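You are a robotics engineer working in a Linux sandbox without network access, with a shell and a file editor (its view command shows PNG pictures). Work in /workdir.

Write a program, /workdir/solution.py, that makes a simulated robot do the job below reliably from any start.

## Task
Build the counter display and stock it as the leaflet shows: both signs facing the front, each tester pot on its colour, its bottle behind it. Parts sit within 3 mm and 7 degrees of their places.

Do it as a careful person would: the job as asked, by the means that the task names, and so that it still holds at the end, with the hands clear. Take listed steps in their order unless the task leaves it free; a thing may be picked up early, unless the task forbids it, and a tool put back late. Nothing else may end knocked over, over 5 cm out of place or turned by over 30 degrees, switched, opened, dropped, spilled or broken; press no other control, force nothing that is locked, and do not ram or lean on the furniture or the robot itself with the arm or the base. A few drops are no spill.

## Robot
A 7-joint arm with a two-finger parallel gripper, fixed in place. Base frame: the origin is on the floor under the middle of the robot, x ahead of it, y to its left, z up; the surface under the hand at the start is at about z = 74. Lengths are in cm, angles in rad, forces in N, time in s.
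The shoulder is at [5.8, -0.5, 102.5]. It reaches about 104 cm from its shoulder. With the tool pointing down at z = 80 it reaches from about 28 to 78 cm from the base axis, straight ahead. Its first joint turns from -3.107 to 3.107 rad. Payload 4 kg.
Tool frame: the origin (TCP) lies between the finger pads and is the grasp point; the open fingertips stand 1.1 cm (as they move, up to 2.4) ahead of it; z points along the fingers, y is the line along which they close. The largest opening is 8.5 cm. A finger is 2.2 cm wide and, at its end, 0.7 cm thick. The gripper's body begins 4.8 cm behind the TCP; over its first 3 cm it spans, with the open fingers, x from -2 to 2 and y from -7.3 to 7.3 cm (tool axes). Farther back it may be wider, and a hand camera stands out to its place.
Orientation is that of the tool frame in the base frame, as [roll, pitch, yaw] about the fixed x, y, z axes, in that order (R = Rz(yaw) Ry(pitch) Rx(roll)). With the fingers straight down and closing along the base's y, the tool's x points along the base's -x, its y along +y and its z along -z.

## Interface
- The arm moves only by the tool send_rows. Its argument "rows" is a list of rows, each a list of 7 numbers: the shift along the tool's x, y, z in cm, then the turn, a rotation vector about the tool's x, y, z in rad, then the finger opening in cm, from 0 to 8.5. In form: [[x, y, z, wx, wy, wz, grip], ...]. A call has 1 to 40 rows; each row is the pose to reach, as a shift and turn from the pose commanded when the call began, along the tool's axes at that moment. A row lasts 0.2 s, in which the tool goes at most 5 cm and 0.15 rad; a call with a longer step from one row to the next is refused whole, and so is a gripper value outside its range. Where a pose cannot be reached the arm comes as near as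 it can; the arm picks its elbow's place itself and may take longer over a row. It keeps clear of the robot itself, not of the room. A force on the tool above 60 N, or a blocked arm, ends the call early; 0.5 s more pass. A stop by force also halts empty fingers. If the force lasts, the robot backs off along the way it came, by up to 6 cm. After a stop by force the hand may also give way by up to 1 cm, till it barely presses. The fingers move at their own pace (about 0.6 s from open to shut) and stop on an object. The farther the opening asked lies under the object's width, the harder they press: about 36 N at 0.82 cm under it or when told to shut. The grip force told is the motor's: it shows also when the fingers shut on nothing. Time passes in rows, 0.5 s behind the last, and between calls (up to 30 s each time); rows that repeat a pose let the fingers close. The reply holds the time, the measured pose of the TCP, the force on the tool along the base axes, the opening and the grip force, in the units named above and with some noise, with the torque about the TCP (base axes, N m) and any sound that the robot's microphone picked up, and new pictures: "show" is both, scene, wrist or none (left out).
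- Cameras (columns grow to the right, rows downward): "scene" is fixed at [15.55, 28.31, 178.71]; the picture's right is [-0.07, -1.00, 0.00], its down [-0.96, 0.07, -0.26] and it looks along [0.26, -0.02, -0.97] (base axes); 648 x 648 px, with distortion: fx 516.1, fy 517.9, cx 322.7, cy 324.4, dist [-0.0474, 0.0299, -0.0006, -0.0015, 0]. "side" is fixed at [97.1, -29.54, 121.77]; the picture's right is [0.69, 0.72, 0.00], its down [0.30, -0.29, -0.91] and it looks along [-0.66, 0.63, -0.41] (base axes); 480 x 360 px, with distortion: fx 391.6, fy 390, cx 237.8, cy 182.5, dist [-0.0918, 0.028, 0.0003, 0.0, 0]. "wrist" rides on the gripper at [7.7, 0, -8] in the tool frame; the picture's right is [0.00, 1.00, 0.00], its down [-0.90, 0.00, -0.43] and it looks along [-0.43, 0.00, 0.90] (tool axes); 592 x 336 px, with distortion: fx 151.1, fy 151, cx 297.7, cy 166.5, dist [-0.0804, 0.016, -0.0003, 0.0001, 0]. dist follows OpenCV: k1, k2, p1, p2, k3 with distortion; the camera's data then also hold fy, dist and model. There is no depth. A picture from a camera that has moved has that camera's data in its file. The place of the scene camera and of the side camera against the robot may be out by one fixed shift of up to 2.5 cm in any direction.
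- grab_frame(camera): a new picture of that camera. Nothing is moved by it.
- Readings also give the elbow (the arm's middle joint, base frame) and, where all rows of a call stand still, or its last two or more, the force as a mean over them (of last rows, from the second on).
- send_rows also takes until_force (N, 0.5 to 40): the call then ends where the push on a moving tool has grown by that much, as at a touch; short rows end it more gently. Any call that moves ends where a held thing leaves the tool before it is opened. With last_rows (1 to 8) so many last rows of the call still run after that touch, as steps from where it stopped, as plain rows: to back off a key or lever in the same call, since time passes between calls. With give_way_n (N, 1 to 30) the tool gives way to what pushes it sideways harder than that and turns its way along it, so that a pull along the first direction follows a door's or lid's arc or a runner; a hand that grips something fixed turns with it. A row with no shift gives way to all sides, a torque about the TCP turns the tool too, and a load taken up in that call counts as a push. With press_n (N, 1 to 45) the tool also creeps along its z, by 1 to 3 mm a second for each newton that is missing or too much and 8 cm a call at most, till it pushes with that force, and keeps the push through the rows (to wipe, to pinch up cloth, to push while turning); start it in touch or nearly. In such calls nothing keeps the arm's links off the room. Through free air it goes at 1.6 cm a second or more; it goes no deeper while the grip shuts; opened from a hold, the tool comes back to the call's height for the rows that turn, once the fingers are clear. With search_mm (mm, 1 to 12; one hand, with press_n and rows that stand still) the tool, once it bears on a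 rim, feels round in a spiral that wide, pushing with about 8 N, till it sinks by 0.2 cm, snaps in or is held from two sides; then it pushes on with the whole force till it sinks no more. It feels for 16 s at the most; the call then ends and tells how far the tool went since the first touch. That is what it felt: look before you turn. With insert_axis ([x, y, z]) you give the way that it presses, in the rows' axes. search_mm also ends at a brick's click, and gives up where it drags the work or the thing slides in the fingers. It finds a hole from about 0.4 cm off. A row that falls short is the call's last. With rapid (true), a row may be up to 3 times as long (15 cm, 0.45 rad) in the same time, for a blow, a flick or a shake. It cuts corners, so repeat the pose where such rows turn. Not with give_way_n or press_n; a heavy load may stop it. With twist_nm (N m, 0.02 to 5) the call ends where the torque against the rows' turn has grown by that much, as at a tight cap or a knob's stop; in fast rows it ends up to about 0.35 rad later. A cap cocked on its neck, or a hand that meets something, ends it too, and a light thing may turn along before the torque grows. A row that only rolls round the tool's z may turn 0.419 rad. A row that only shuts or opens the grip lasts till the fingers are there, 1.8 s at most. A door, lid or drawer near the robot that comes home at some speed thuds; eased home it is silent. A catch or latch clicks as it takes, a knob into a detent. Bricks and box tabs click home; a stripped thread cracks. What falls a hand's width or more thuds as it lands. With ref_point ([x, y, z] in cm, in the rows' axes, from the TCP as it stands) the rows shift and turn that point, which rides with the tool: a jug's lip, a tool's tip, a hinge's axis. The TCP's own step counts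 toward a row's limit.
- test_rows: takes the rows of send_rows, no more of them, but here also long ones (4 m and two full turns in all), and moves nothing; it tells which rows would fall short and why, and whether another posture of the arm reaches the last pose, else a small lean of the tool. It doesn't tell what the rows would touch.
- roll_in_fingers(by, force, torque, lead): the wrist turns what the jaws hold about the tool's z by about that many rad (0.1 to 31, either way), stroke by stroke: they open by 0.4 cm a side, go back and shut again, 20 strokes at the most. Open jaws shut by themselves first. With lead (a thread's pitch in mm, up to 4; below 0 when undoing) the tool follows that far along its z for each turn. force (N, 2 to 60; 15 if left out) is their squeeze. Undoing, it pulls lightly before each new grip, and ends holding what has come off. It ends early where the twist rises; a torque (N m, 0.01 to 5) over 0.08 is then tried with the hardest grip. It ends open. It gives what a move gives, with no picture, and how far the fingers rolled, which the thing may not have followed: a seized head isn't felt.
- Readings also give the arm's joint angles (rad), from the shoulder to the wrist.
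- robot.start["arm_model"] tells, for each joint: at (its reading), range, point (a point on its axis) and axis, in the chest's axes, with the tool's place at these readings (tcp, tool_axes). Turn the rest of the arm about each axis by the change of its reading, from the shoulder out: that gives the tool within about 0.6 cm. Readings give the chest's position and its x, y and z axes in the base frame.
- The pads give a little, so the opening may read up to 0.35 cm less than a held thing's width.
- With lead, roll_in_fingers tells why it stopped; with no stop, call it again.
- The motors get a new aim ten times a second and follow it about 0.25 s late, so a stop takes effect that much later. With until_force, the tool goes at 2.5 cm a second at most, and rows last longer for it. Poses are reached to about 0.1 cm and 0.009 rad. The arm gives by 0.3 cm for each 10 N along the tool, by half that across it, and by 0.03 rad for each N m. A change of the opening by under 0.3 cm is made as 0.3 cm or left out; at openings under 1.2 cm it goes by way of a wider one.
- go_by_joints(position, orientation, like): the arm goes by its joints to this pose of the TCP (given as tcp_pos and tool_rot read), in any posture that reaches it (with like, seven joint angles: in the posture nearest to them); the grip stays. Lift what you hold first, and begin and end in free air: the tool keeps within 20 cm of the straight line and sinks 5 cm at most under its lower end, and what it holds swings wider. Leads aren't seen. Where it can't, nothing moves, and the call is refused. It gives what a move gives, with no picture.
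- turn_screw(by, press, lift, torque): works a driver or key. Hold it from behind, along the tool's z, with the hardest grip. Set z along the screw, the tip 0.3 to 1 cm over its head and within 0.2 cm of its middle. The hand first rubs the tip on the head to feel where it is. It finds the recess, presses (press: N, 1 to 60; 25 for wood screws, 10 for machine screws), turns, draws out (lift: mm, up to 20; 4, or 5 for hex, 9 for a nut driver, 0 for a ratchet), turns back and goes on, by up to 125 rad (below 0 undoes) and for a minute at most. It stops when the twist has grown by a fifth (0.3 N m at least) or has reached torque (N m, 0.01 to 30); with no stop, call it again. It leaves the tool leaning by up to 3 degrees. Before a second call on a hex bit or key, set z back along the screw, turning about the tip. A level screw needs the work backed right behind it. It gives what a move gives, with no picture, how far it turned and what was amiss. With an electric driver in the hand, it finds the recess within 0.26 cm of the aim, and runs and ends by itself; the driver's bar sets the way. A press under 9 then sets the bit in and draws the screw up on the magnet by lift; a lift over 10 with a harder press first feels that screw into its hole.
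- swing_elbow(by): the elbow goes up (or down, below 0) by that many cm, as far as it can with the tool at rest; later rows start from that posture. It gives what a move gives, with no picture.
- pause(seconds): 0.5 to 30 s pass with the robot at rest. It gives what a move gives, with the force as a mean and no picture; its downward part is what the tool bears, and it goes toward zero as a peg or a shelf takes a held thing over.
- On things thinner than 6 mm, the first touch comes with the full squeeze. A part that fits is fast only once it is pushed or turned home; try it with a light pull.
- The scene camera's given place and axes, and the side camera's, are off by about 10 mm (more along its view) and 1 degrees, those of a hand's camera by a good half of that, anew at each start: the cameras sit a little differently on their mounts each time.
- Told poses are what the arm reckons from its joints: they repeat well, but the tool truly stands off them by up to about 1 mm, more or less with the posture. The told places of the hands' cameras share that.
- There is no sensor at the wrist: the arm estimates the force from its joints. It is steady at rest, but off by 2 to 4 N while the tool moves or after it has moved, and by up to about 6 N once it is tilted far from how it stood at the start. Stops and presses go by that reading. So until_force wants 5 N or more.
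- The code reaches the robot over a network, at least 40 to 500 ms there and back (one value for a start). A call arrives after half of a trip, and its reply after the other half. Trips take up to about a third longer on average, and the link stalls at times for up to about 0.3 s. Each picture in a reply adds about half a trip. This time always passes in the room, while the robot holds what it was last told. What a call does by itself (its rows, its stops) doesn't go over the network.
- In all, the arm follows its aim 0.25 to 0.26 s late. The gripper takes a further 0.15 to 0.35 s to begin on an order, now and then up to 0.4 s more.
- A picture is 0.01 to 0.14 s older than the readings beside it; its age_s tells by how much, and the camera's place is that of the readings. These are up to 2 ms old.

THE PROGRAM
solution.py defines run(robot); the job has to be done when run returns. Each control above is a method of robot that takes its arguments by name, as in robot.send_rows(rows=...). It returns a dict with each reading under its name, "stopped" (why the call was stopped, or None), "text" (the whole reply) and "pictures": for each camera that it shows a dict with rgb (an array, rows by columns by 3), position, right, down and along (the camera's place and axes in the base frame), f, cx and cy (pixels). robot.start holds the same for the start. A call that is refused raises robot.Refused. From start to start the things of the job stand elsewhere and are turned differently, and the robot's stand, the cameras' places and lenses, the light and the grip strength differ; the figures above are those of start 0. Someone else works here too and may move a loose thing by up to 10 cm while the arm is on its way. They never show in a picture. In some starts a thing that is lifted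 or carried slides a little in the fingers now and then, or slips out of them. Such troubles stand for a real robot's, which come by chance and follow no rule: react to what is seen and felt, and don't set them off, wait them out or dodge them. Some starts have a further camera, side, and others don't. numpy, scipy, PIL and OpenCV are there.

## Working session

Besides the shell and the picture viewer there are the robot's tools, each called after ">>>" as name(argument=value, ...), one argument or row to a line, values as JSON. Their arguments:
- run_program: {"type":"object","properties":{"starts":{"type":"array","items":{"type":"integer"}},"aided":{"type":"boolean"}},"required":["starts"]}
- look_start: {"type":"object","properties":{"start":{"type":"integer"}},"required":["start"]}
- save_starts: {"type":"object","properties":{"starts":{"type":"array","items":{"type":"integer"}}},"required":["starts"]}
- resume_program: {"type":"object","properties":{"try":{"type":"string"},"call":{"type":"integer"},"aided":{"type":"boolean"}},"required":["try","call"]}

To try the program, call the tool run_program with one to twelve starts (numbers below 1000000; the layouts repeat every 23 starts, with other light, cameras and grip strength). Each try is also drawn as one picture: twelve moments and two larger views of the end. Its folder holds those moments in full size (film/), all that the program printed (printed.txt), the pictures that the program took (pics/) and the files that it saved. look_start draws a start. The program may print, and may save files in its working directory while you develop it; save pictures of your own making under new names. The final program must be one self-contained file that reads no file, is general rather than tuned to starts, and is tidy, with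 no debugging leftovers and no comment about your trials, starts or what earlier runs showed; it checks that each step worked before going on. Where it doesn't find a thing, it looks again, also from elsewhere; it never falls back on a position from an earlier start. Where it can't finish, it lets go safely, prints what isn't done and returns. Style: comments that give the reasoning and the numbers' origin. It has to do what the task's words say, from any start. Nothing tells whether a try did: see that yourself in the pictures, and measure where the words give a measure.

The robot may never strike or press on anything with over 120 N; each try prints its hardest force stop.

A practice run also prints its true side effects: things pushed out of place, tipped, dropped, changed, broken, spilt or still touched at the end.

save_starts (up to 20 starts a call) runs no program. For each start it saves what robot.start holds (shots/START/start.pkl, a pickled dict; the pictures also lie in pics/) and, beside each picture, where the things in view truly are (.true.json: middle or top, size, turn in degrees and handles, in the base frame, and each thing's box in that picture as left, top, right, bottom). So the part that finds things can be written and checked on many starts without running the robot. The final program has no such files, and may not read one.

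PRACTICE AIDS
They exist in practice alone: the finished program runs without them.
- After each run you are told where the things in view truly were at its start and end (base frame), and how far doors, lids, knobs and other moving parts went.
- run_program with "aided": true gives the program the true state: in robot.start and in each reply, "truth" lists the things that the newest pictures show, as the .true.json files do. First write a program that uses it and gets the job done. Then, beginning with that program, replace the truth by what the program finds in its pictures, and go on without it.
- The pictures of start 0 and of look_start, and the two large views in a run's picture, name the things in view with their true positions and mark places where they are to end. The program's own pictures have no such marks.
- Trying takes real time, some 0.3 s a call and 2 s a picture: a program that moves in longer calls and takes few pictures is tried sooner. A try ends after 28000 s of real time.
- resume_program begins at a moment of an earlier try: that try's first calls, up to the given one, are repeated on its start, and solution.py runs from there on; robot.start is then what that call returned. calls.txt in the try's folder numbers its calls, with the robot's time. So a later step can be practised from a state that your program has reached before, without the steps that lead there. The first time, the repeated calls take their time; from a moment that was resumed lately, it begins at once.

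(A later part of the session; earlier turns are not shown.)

View /tmp/m0.png

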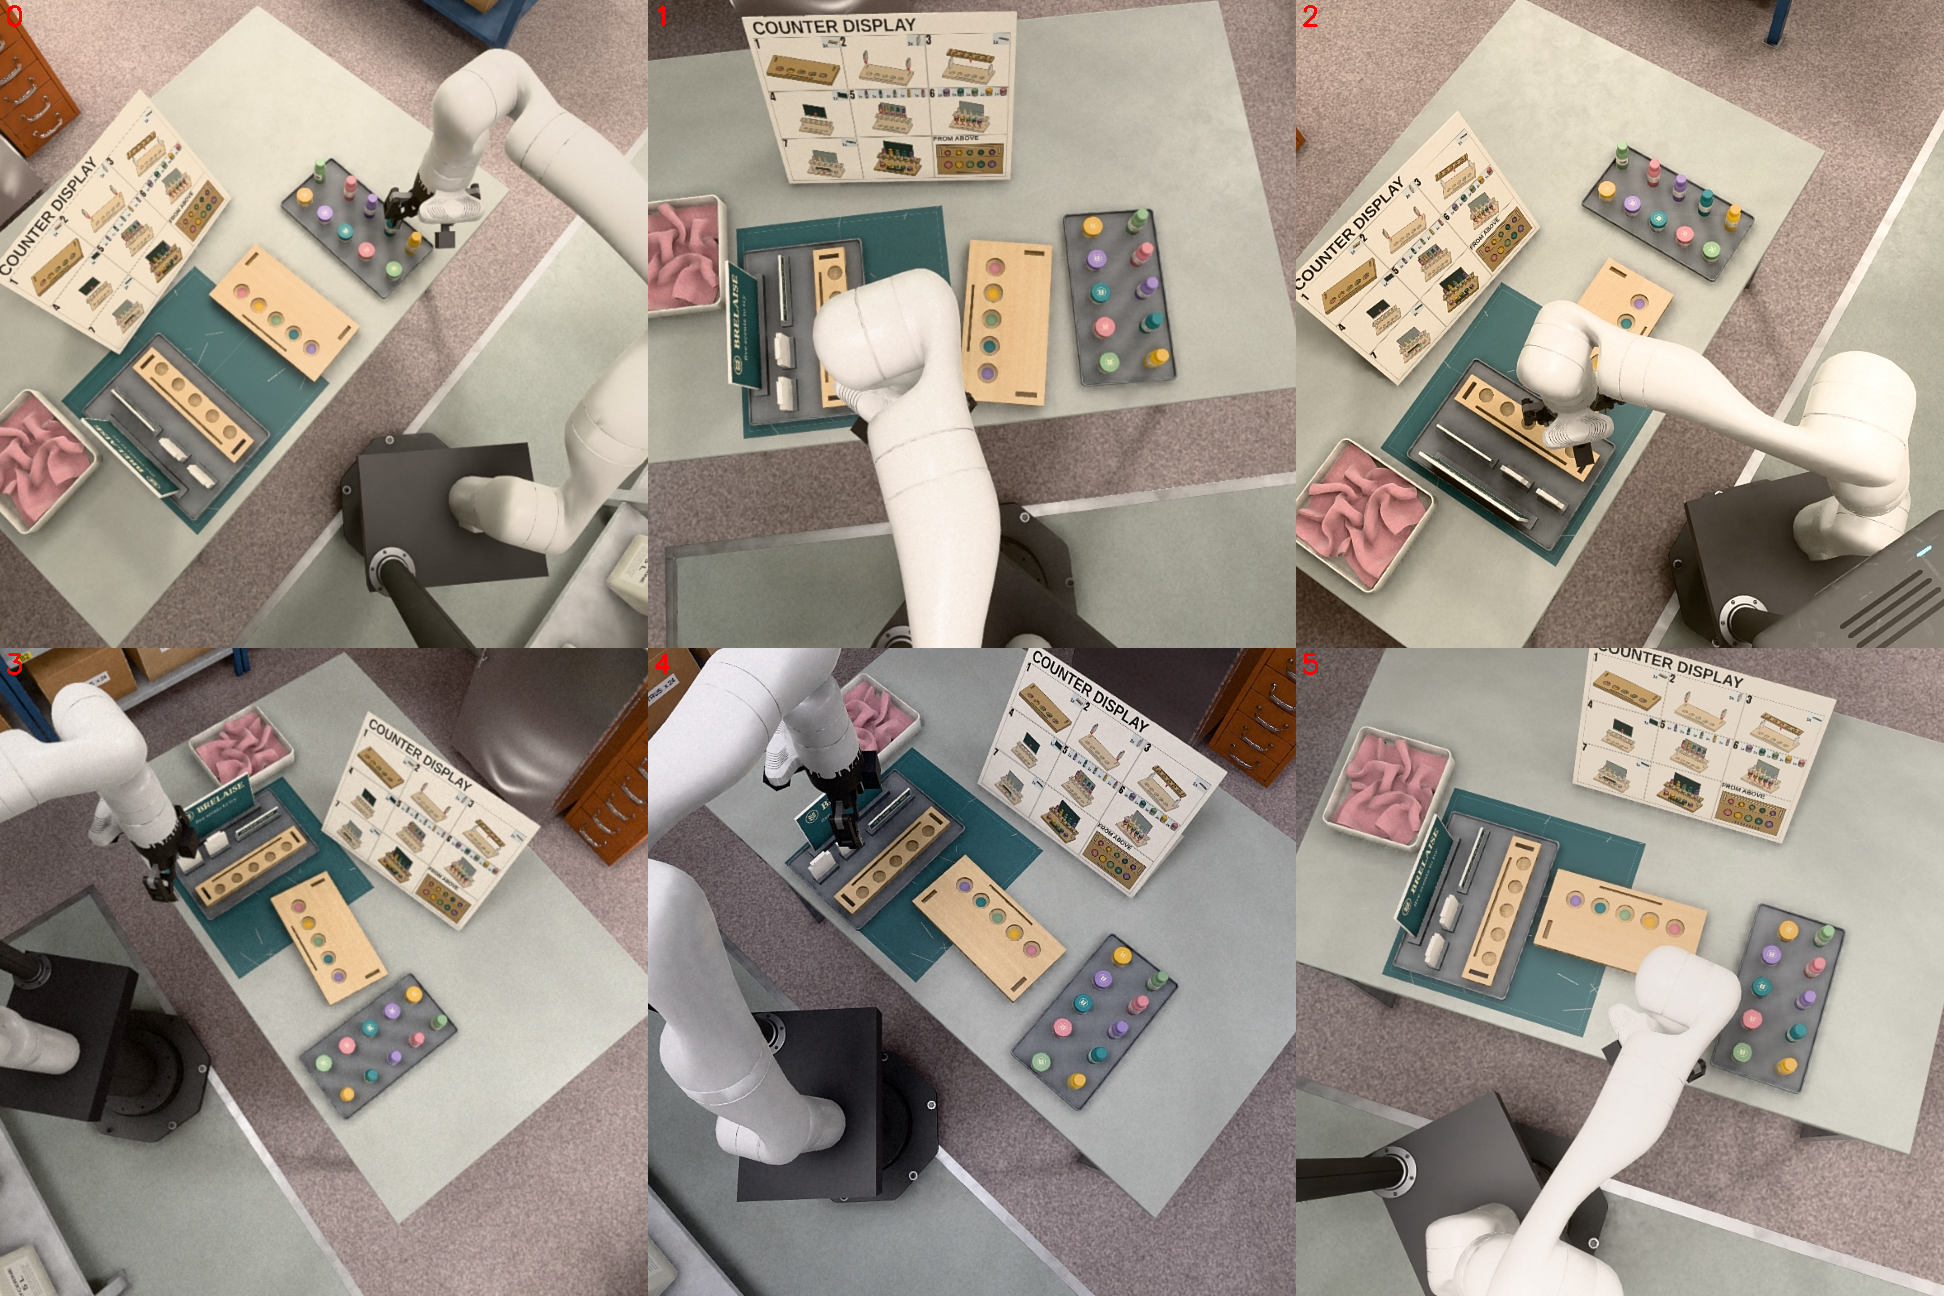

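View /tmp/m1.png

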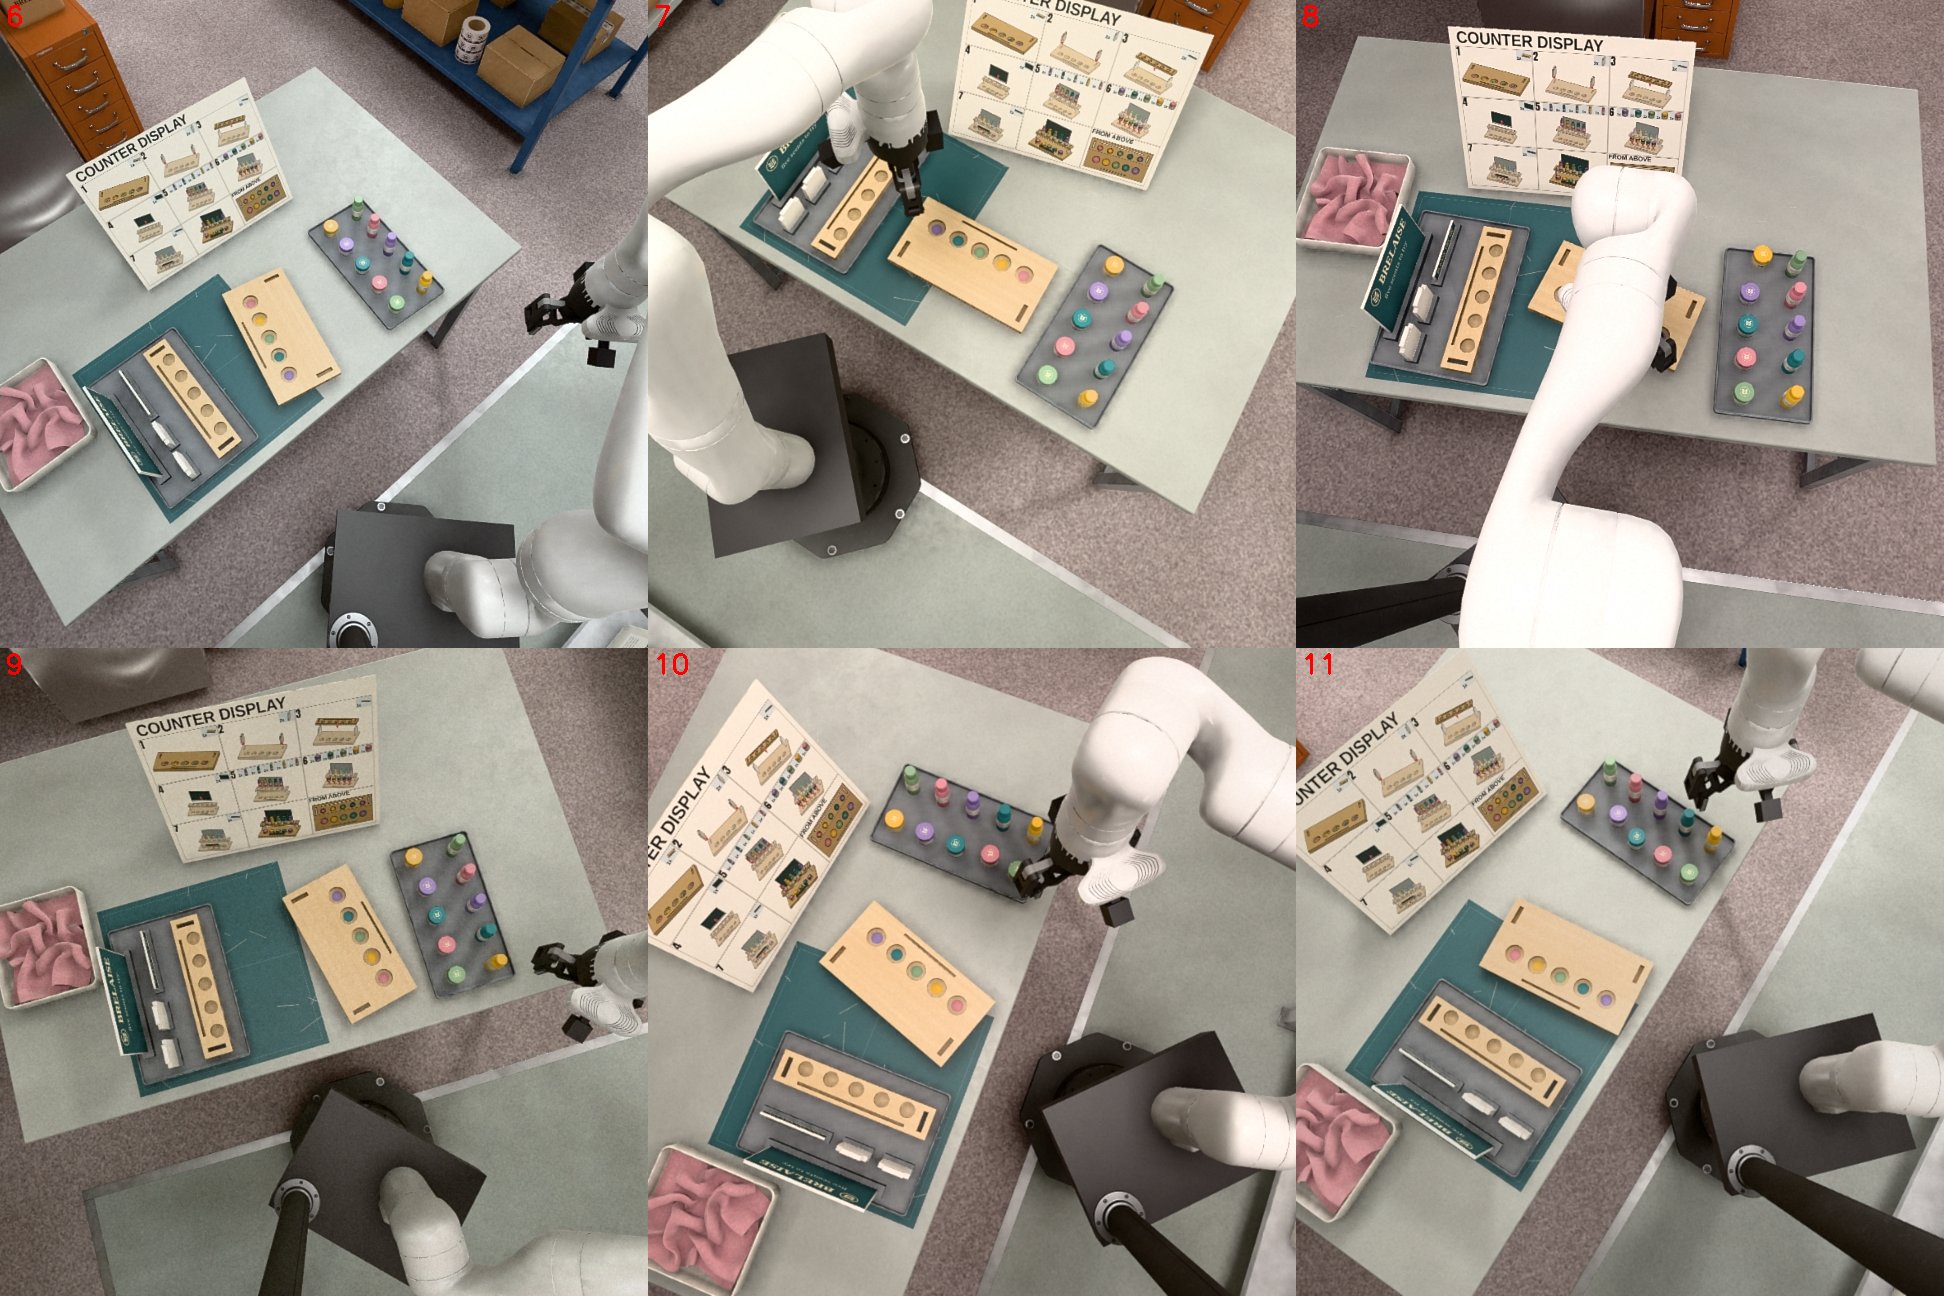

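View /tmp/m2.png

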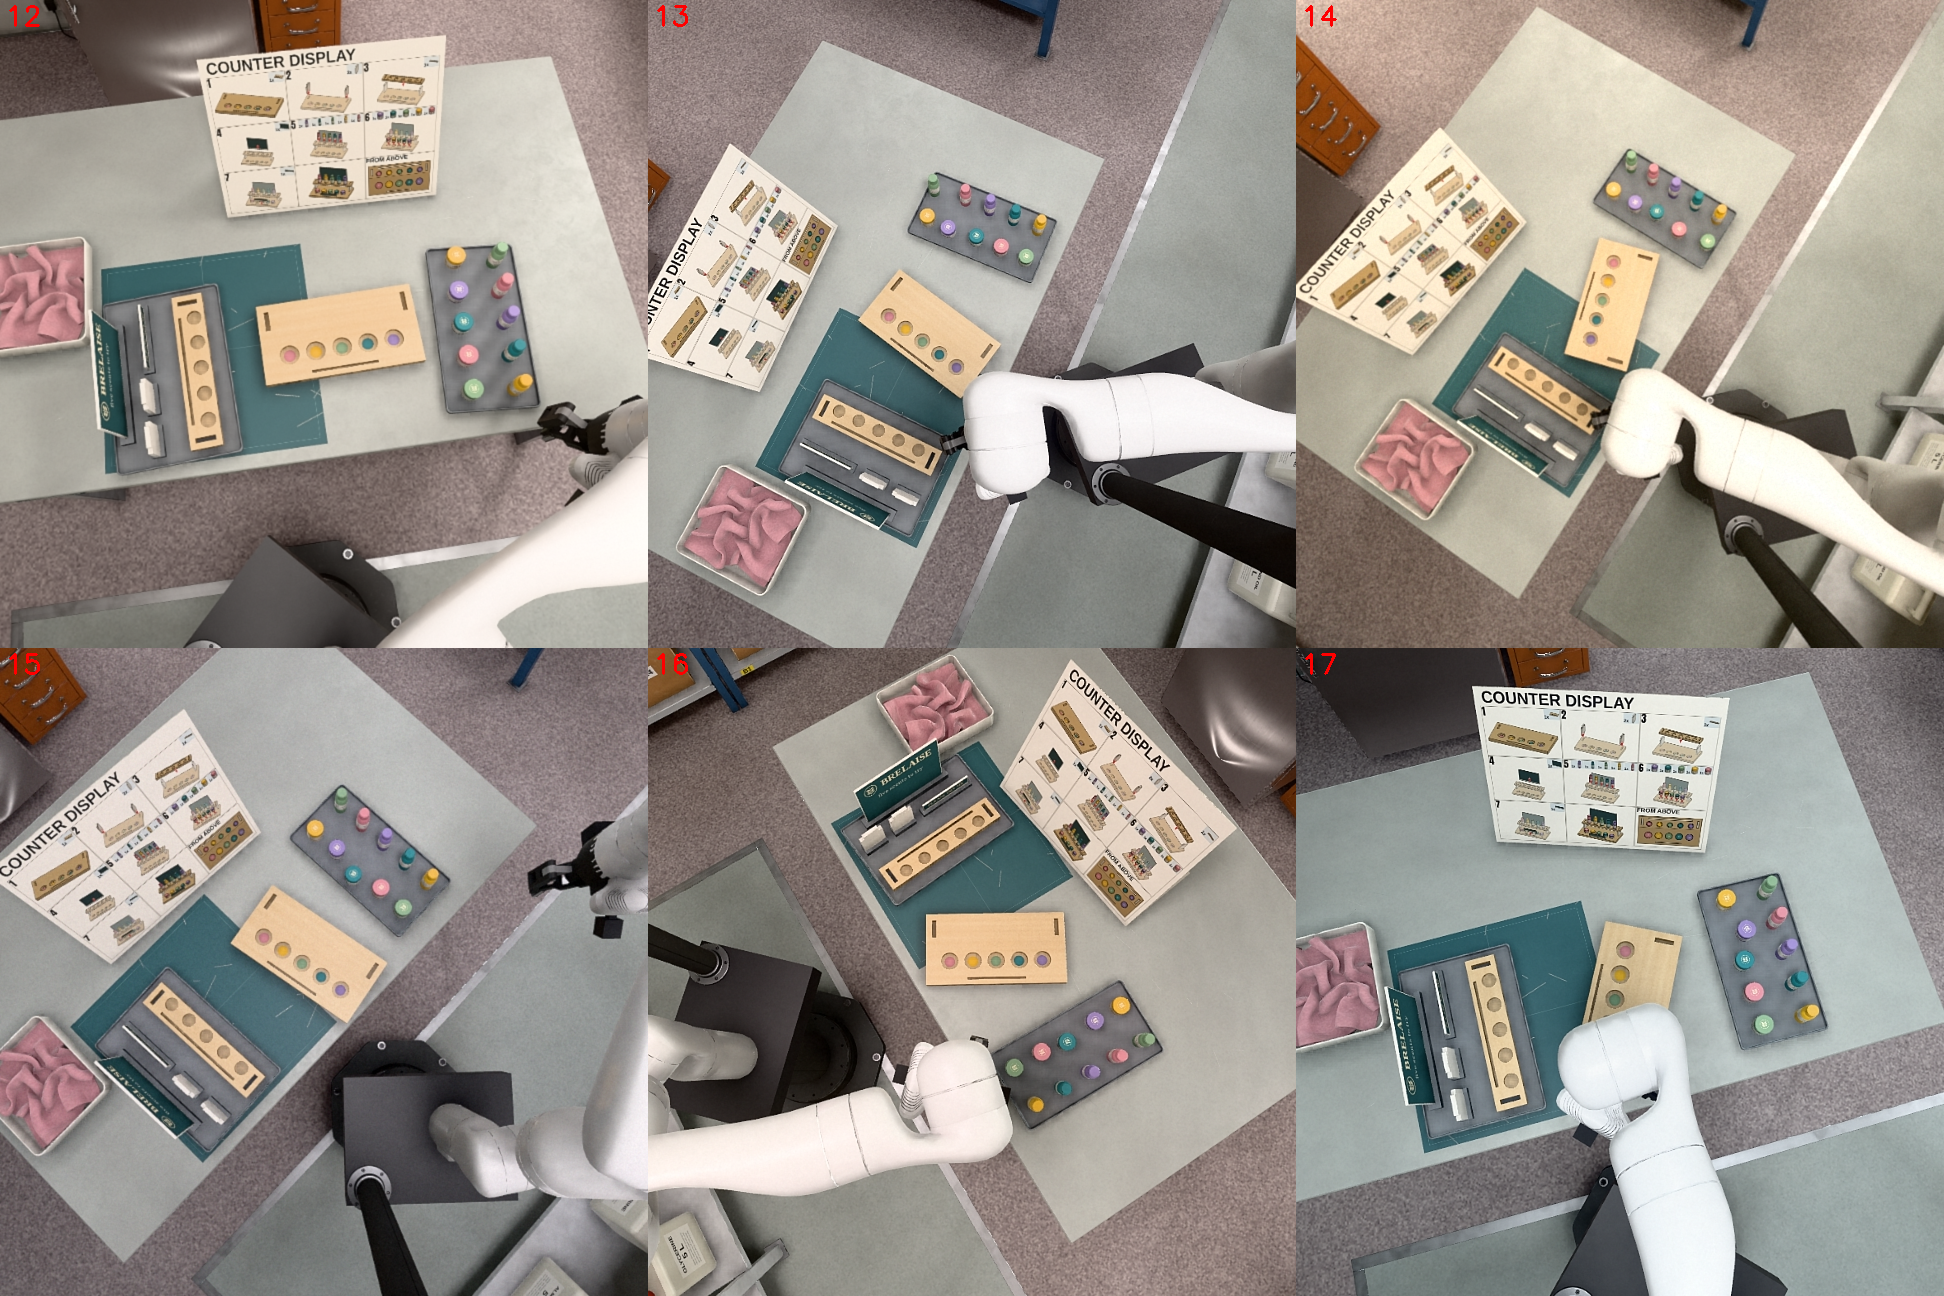

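View /tmp/m3.png

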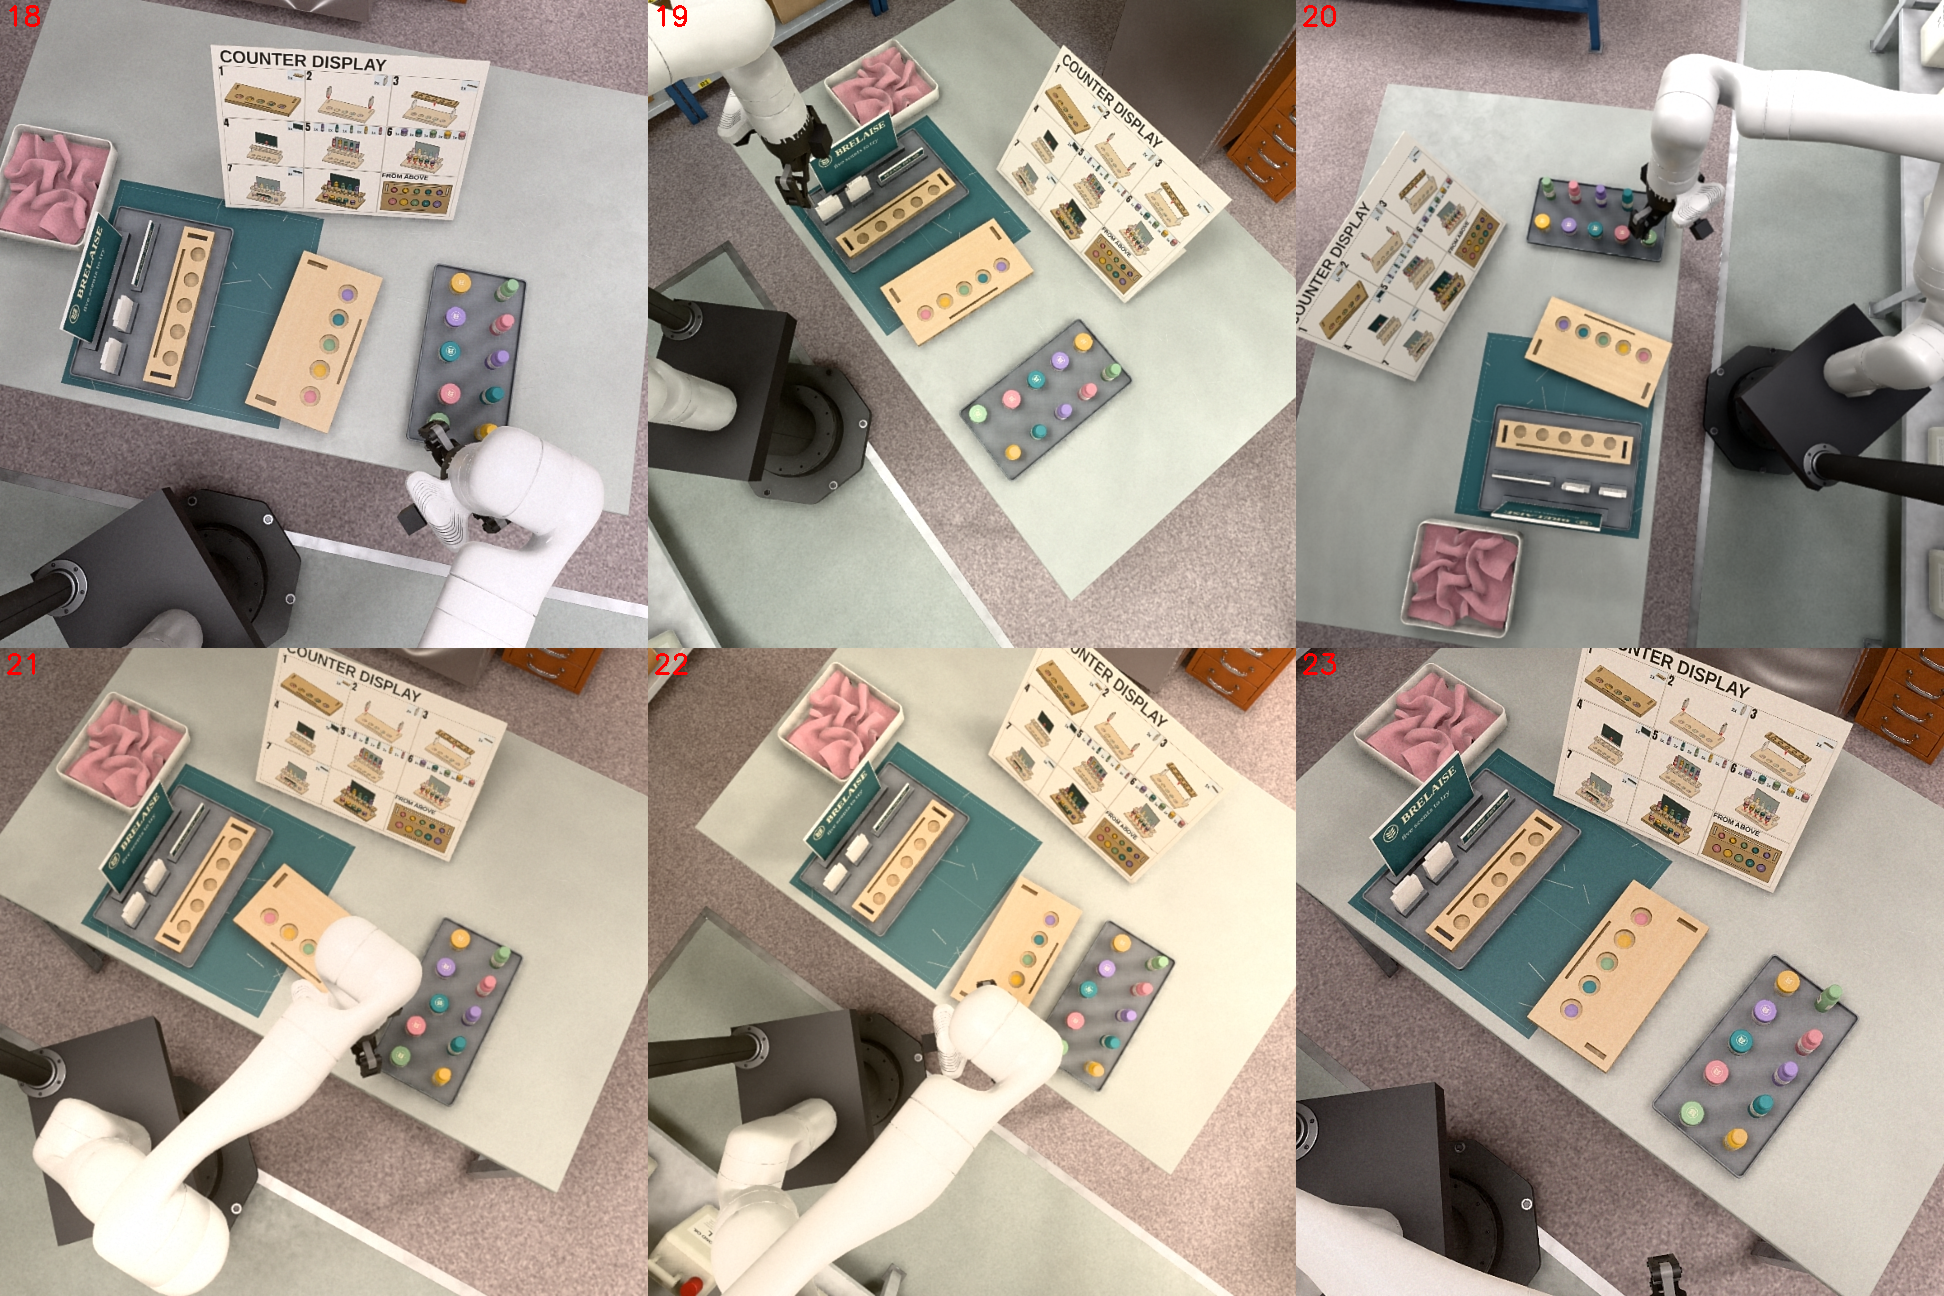

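```bash
cd /workdir; python3 -c "
import cv2, numpy as np
ims=[]
for i in range(16):
    im=cv2.imread(f'shots/{i}/pics/000_side.png'); im=cv2.resize(im,(480,360)); cv2.putText(im,str(i),(5,25),0,0.9,(0,0,255),2); ims.append(im)
cv2.imwrite(f'/tmp/s.png',np.vstack([np.hstack(ims[4*k:4*k+4]) for k in range(4)]))
ims=[]
for i in range(12):
    im=cv2.imread(f'shots/{i}/pics/000_wrist.png'); print(im.shape); cv2.putText(im,str(i),(5,25),0,0.9,(0,0,255),2); ims.append(im)
cv2.imwrite(f'/tmp/w.png',np.vstack([np.hstack(ims[3*k:3*k+3]) for k in range(4)]))
"
python3 -c "
import json,pickle,os,numpy as np
from scipy.spatial.transform import Rotation as R
np.set_printoptions(precision=3,suppress=True,linewidth=200)
for i in range(40):
    s=pickle.load(open(f'shots/{i}/start.pkl','rb'))
    Rt=R.from_euler('xyz',s['tool_rot']).as_matrix()
    w=s['pictures']['wrist']; c=s['pictures']['scene']; d=s['pictures']['side']
    print(i,Rt.T@(w['position']-s['tcp_pos']),Rt.T@w['along'],Rt.T@w['right'],w['f'],w['cx'],w['cy'],w['dist'][:2],'|',c['f'],c['rgb'].shape,'|',d['f'],d['position'], np.array(s['joint angles']))
"
```

```text
(336, 592, 3)
(336, 592, 3)
(336, 592, 3)
(336, 592, 3)
(336, 592, 3)
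(336, 592, 3)
(336, 592, 3)
(336, 592, 3)
(336, 592, 3)
(336, 592, 3)
(336, 592, 3)
(336, 592, 3)
0 [ 7.58  -0.086 -7.94 ] [-0.43  -0.002  0.903] [-0.002  1.     0.001] 151.1 297.7 166.5 [-0.08   0.016] | 516.1 (648, 648, 3) | 391.6 [ 97.1  -29.54 121.77] [-0.351  0.628 -0.969  1.381  0.513  1.396  2.527]
1 [ 7.64  0.12 -7.94] [-0.431 -0.001  0.902] [-0.     1.     0.001] 151.1 297.7 166.5 [-0.08   0.016] | 581.2 (648, 648, 3) | 444.3 [ 68.86 -34.73 120.34] [ 0.986  0.367 -0.019  1.417  0.007  1.356  2.138]
2 [ 7.66 -0.09 -7.95] [-0.43   0.001  0.903] [ 0.002  1.    -0.   ] 151.1 297.7 166.5 [-0.08   0.016] | 715.2 (648, 648, 3) | 437.5 [ 65.05 -55.12 108.21] [ 0.979  0.36  -0.007  1.545  0.003  1.237  2.157]
3 [ 7.59   0.092 -7.95 ] [-0.429  0.002  0.903] [-0.001  1.    -0.002] 151.1 297.7 166.5 [-0.08   0.016] | 490.7 (648, 648, 3) | 362.8 [113.17 -30.14 127.71] [ 0.801  0.276 -0.024  1.431  0.007  1.435  2.316]
4 [ 7.686 -0.161 -7.915] [-0.432  0.     0.902] [0.002 1.    0.001] 151.1 297.7 166.5 [-0.08   0.016] | 536.1 (648, 648, 3) | 444.3 [ 31.89 -51.24 116.79] [ 1.286  0.346  0.01   1.363 -0.005  1.431  1.866]
5 [ 7.84  0.04 -7.96] [-0.429 -0.001  0.903] [0.001 1.    0.001] 151.1 297.7 166.5 [-0.08   0.016] | 782.5 (648, 648, 3) | 440.9 [ 71.51 -48.34 123.89] [-0.382  0.401 -1.025  1.51   0.344  1.424  2.484]
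6 [ 7.71   0.111 -7.96 ] [-0.433 -0.001  0.902] [-0.001  1.     0.   ] 151.1 297.7 166.5 [-0.08   0.016] | 488.8 (648, 648, 3) | 375.2 [ 88.58 -36.87 122.57] [ 0.122  0.239  0.511  1.593 -0.12   1.339 -2.737]
7 [ 7.7   0.15 -7.94] [-0.432 -0.     0.902] [-0.001  1.    -0.   ] 151.1 297.7 166.5 [-0.08   0.016] | 566.8 (648, 648, 3) | 444.3 [ 60.85 -57.44 125.56] [ 0.709  0.307 -0.091  1.447  0.028  1.388  2.34 ]
8 [ 7.83  -0.001 -7.94 ] [-0.428 -0.001  0.904] [-0.001  1.     0.001] 151.1 297.7 166.5 [-0.08   0.016] | 608.6 (648, 648, 3) | 444.3 [ 48.87 -50.02 104.9 ] [ 0.553  0.279 -0.215  1.63   0.063  1.239  2.361]
9 [ 7.566 -0.002 -7.975] [-0.431 -0.001  0.902] [-0.001  1.     0.001] 151.1 297.7 166.5 [-0.08   0.016] | 523.3 (648, 648, 3) | 439.1 [ 38.43 -49.97 114.36] [-0.792  0.749 -1.48   1.532  0.744  1.538  2.456]
10 [ 7.744 -0.138 -7.925] [-0.429 -0.     0.903] [-0.002  1.    -0.001] 151.1 297.7 166.5 [-0.08   0.016] | 576.1 (648, 648, 3) | 416.0 [ 79.24 -39.44 124.46] [-0.539  0.426 -1.192  1.445  0.396  1.532  2.506]
11 [ 7.63   0.049 -7.96 ] [-0.43  -0.001  0.903] [-0.     1.     0.001] 151.1 297.7 166.5 [-0.08   0.016] | 540.1 (648, 648, 3) | 444.3 [ 45.87 -74.24 133.77] [-0.372  0.55  -1.101  1.407  0.487  1.477  2.429]
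12 [ 7.55   0.052 -7.94 ] [-0.428  0.001  0.904] [ 0.     1.    -0.001] 151.1 297.7 166.5 [-0.08   0.016] | 585.1 (648, 648, 3) | 360.2 [ 92.77 -36.07 123.79] [ 0.253  0.346  0.552  1.511 -0.183  1.335 -2.826]
13 [ 7.63  -0.111 -7.96 ] [-0.429  0.001  0.903] [-0.001  1.    -0.001] 151.1 297.7 166.5 [-0.08   0.016] | 487.2 (648, 648, 3) | 444.3 [ 62.21 -38.26 126.61] [ 1.337  0.223  0.003  1.497 -0.002  1.421  1.808]
14 [ 7.65   0.094 -7.95 ] [-0.431  0.002  0.902] [ 0.     1.    -0.002] 151.1 297.7 166.5 [-0.08   0.016] | 454.1 (648, 648, 3) | 430.2 [ 85.38 -37.19 125.02] [ 0.944  0.276 -0.077  1.573  0.023  1.292  2.117]
15 [ 7.64  -0.112 -7.94 ] [-0.43  -0.001  0.903] [-0.001  1.     0.001] 151.1 297.7 166.5 [-0.08   0.016] | 509.6 (648, 648, 3) | 444.3 [ 50.21 -50.82 116.47] [ 0.159  0.269  0.574  1.522 -0.147  1.395 -2.717]
16 [ 7.51   0.042 -7.9  ] [-0.429  0.002  0.903] [ 0.002  1.    -0.001] 151.1 297.7 166.5 [-0.08   0.016] | 507.4 (648, 648, 3) | 399.4 [103.42 -30.92 119.48] [-0.407  0.613 -0.946  1.37   0.494  1.403  2.611]
17 [ 7.576 -0.117 -7.925] [-0.432 -0.001  0.902] [0.    1.    0.001] 151.1 297.7 166.5 [-0.08   0.016] | 561.5 (648, 648, 3) | 444.3 [ 30.1  -73.5  135.69] [ 0.726  0.255 -0.122  1.677  0.031  1.213  2.285]
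18 [ 7.8  -0.08 -7.92] [-0.431  0.     0.902] [0.001 1.    0.001] 151.1 297.7 166.5 [-0.08   0.016] | 628.9 (648, 648, 3) | 382.6 [103.08 -34.42 126.43] [-0.6    0.702 -1.136  1.377  0.632  1.45   2.63 ]
19 [ 7.78  -0.063 -7.94 ] [-0.431 -0.     0.902] [0.001 1.    0.   ] 151.1 297.7 166.5 [-0.08   0.016] | 505.7 (648, 648, 3) | 386.6 [ 95.34 -43.83 112.01] [ 1.03   0.293 -0.003  1.531  0.     1.316  2.11 ]
20 [ 7.79 -0.09 -7.93] [-0.43  -0.     0.903] [-0.  1.  0.] 151.1 297.7 166.5 [-0.08   0.016] | 472.3 (648, 648, 3) | 444.3 [ 51.48 -73.91 125.46] [-0.044  0.56  -0.702  1.405  0.363  1.307  2.463]
21 [ 7.79  -0.125 -7.95 ] [-0.431  0.001  0.903] [ 0.001  1.    -0.001] 151.1 297.7 166.5 [-0.08   0.016] | 763.5 (648, 648, 3) | 383.3 [ 98.89 -41.45 116.89] [-0.744  0.574 -1.412  1.412  0.567  1.616  2.529]
22 [ 7.76  0.1  -7.95] [-0.431  0.001  0.902] [ 0.001  1.    -0.001] 151.1 297.7 166.5 [-0.08   0.016] | 505.5 (648, 648, 3) | 444.2 [ 65.73 -45.4  126.49] [-0.387  0.442 -1.059  1.628  0.396  1.309  2.407]
23 [ 7.858 -0.028 -7.932] [-0.431 -0.     0.903] [-0.  1.  0.] 151.1 297.7 166.5 [-0.08   0.016] | 696.3 (648, 648, 3) | 416.6 [ 88.01 -40.95 108.71] [ 0.009  0.236  0.452  1.569 -0.103  1.361 -2.688]
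24 [ 7.8   0.08 -7.95] [-0.429 -0.001  0.903] [-0.001  1.     0.001] 151.1 297.7 166.5 [-0.08   0.016] | 467.7 (648, 648, 3) | 443.6 [ 47.43 -37.73 125.22] [-0.56   0.443 -1.227  1.443  0.415  1.541  2.496]
25 [ 7.69   0.088 -7.94 ] [-0.431  0.002  0.902] [ 0.001  1.    -0.002] 151.1 297.7 166.5 [-0.08   0.016] | 544.9 (648, 648, 3) | 444.3 [ 72.12 -87.56 120.29] [-0.415  0.328 -1.047  1.682  0.293  1.302  2.452]
26 [ 7.62 -0.14 -7.94] [-0.43  -0.001  0.903] [-0.     1.     0.001] 151.1 297.7 166.5 [-0.08   0.016] | 682.6 (648, 648, 3) | 444.3 [ 79.27 -55.85 113.14] [ 0.532  0.316 -0.222  1.593  0.072  1.243  2.374]
27 [ 7.88  -0.048 -7.94 ] [-0.429  0.001  0.903] [ 0.001  1.    -0.001] 151.1 297.7 166.5 [-0.08   0.016] | 759.3 (648, 648, 3) | 444.3 [ 66.98 -41.63 123.14] [-0.374  0.419 -1.068  1.569  0.372  1.375  2.409]
28 [ 7.82 -0.07 -7.95] [-0.43   0.001  0.903] [0.002 1.    0.   ] 151.1 297.7 166.5 [-0.08   0.016] | 654.6 (648, 648, 3) | 444.3 [108.96 -68.11 131.67] [-0.583  0.667 -1.033  1.443  0.576  1.354  2.665]
29 [ 7.776 -0.102 -7.955] [-0.432 -0.001  0.902] [0.    1.    0.002] 151.1 297.7 166.5 [-0.08   0.016] | 502.1 (648, 648, 3) | 442.1 [ 45.46 -47.62 122.97] [-0.218  0.595 -0.841  1.398  0.442  1.342  2.505]
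30 [ 7.67  0.15 -7.96] [-0.431  0.001  0.902] [-0.001  1.    -0.002] 151.1 297.7 166.5 [-0.08   0.016] | 742.4 (648, 648, 3) | 428.4 [ 82.82 -53.66 113.43] [ 0.937  0.269 -0.021  1.546  0.005  1.326  2.18 ]
31 [ 7.58   0.063 -7.94 ] [-0.431  0.003  0.902] [ 0.001  1.    -0.003] 151.1 297.7 166.5 [-0.08   0.016] | 501.7 (648, 648, 3) | 444.3 [ 85.83 -73.34 117.84] [-0.291  0.475 -0.895  1.454  0.372  1.391  2.525]
32 [ 7.756 -0.149 -7.924] [-0.429 -0.001  0.903] [-0.001  1.     0.   ] 151.1 297.7 166.5 [-0.08   0.016] | 497.9 (648, 648, 3) | 444.3 [ 26.29 -46.28 124.49] [ 0.237  0.393  0.569  1.388 -0.209  1.422 -2.815]
33 [ 7.554  0.089 -7.925] [-0.429  0.001  0.903] [-0.002  1.    -0.001] 151.1 297.7 166.5 [-0.08   0.016] | 587.6 (648, 648, 3) | 441.3 [ 56.69 -47.77 123.27] [-0.141  0.302 -0.771  1.599  0.216  1.328  2.484]
34 [ 7.68  -0.086 -7.95 ] [-0.43  -0.     0.903] [-0.001  1.    -0.   ] 151.1 297.7 166.5 [-0.08   0.016] | 544.4 (648, 648, 3) | 444.3 [ 59.32 -39.85 117.94] [-0.604  0.436 -1.122  1.585  0.4    1.374  2.58 ]
35 [ 7.844 -0.037 -7.946] [-0.43   0.001  0.903] [ 0.001  1.    -0.001] 151.1 297.7 166.5 [-0.08   0.016] | 549.7 (648, 648, 3) | 390.3 [ 94.33 -45.52 115.19] [-0.051  0.503  0.639  1.417 -0.3    1.318 -2.438]
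36 [ 7.82  -0.029 -7.94 ] [-0.432  0.     0.902] [0.001 1.    0.   ] 151.1 297.7 166.5 [-0.08   0.016] | 500.8 (648, 648, 3) | 444.3 [ 70.78 -39.25 113.9 ] [-0.557  0.443 -1.227  1.443  0.415  1.543  2.491]
37 [ 7.7  -0.11 -7.93] [-0.43   0.     0.903] [0.002 1.    0.001] 151.1 297.7 166.5 [-0.08   0.016] | 482.2 (648, 648, 3) | 444.3 [ 63.18 -46.73 118.9 ] [-0.066  0.431 -0.768  1.408  0.297  1.421  2.443]
38 [ 7.81   0.001 -7.95 ] [-0.429 -0.001  0.903] [0.002 1.    0.002] 151.1 297.7 166.5 [-0.08   0.016] | 525.7 (648, 648, 3) | 436.0 [ 72.41 -40.85 123.3 ] [0.826 0.442 0.    1.401 0.    1.3   2.314]
39 [ 7.78   0.132 -7.92 ] [-0.431 -0.001  0.903] [-0.001  1.     0.   ] 151.1 297.7 166.5 [-0.08   0.016] | 504.1 (648, 648, 3) | 444.3 [ 82.87 -44.04 120.53] [-0.098  0.433 -0.747  1.55   0.302  1.278  2.45 ]
```

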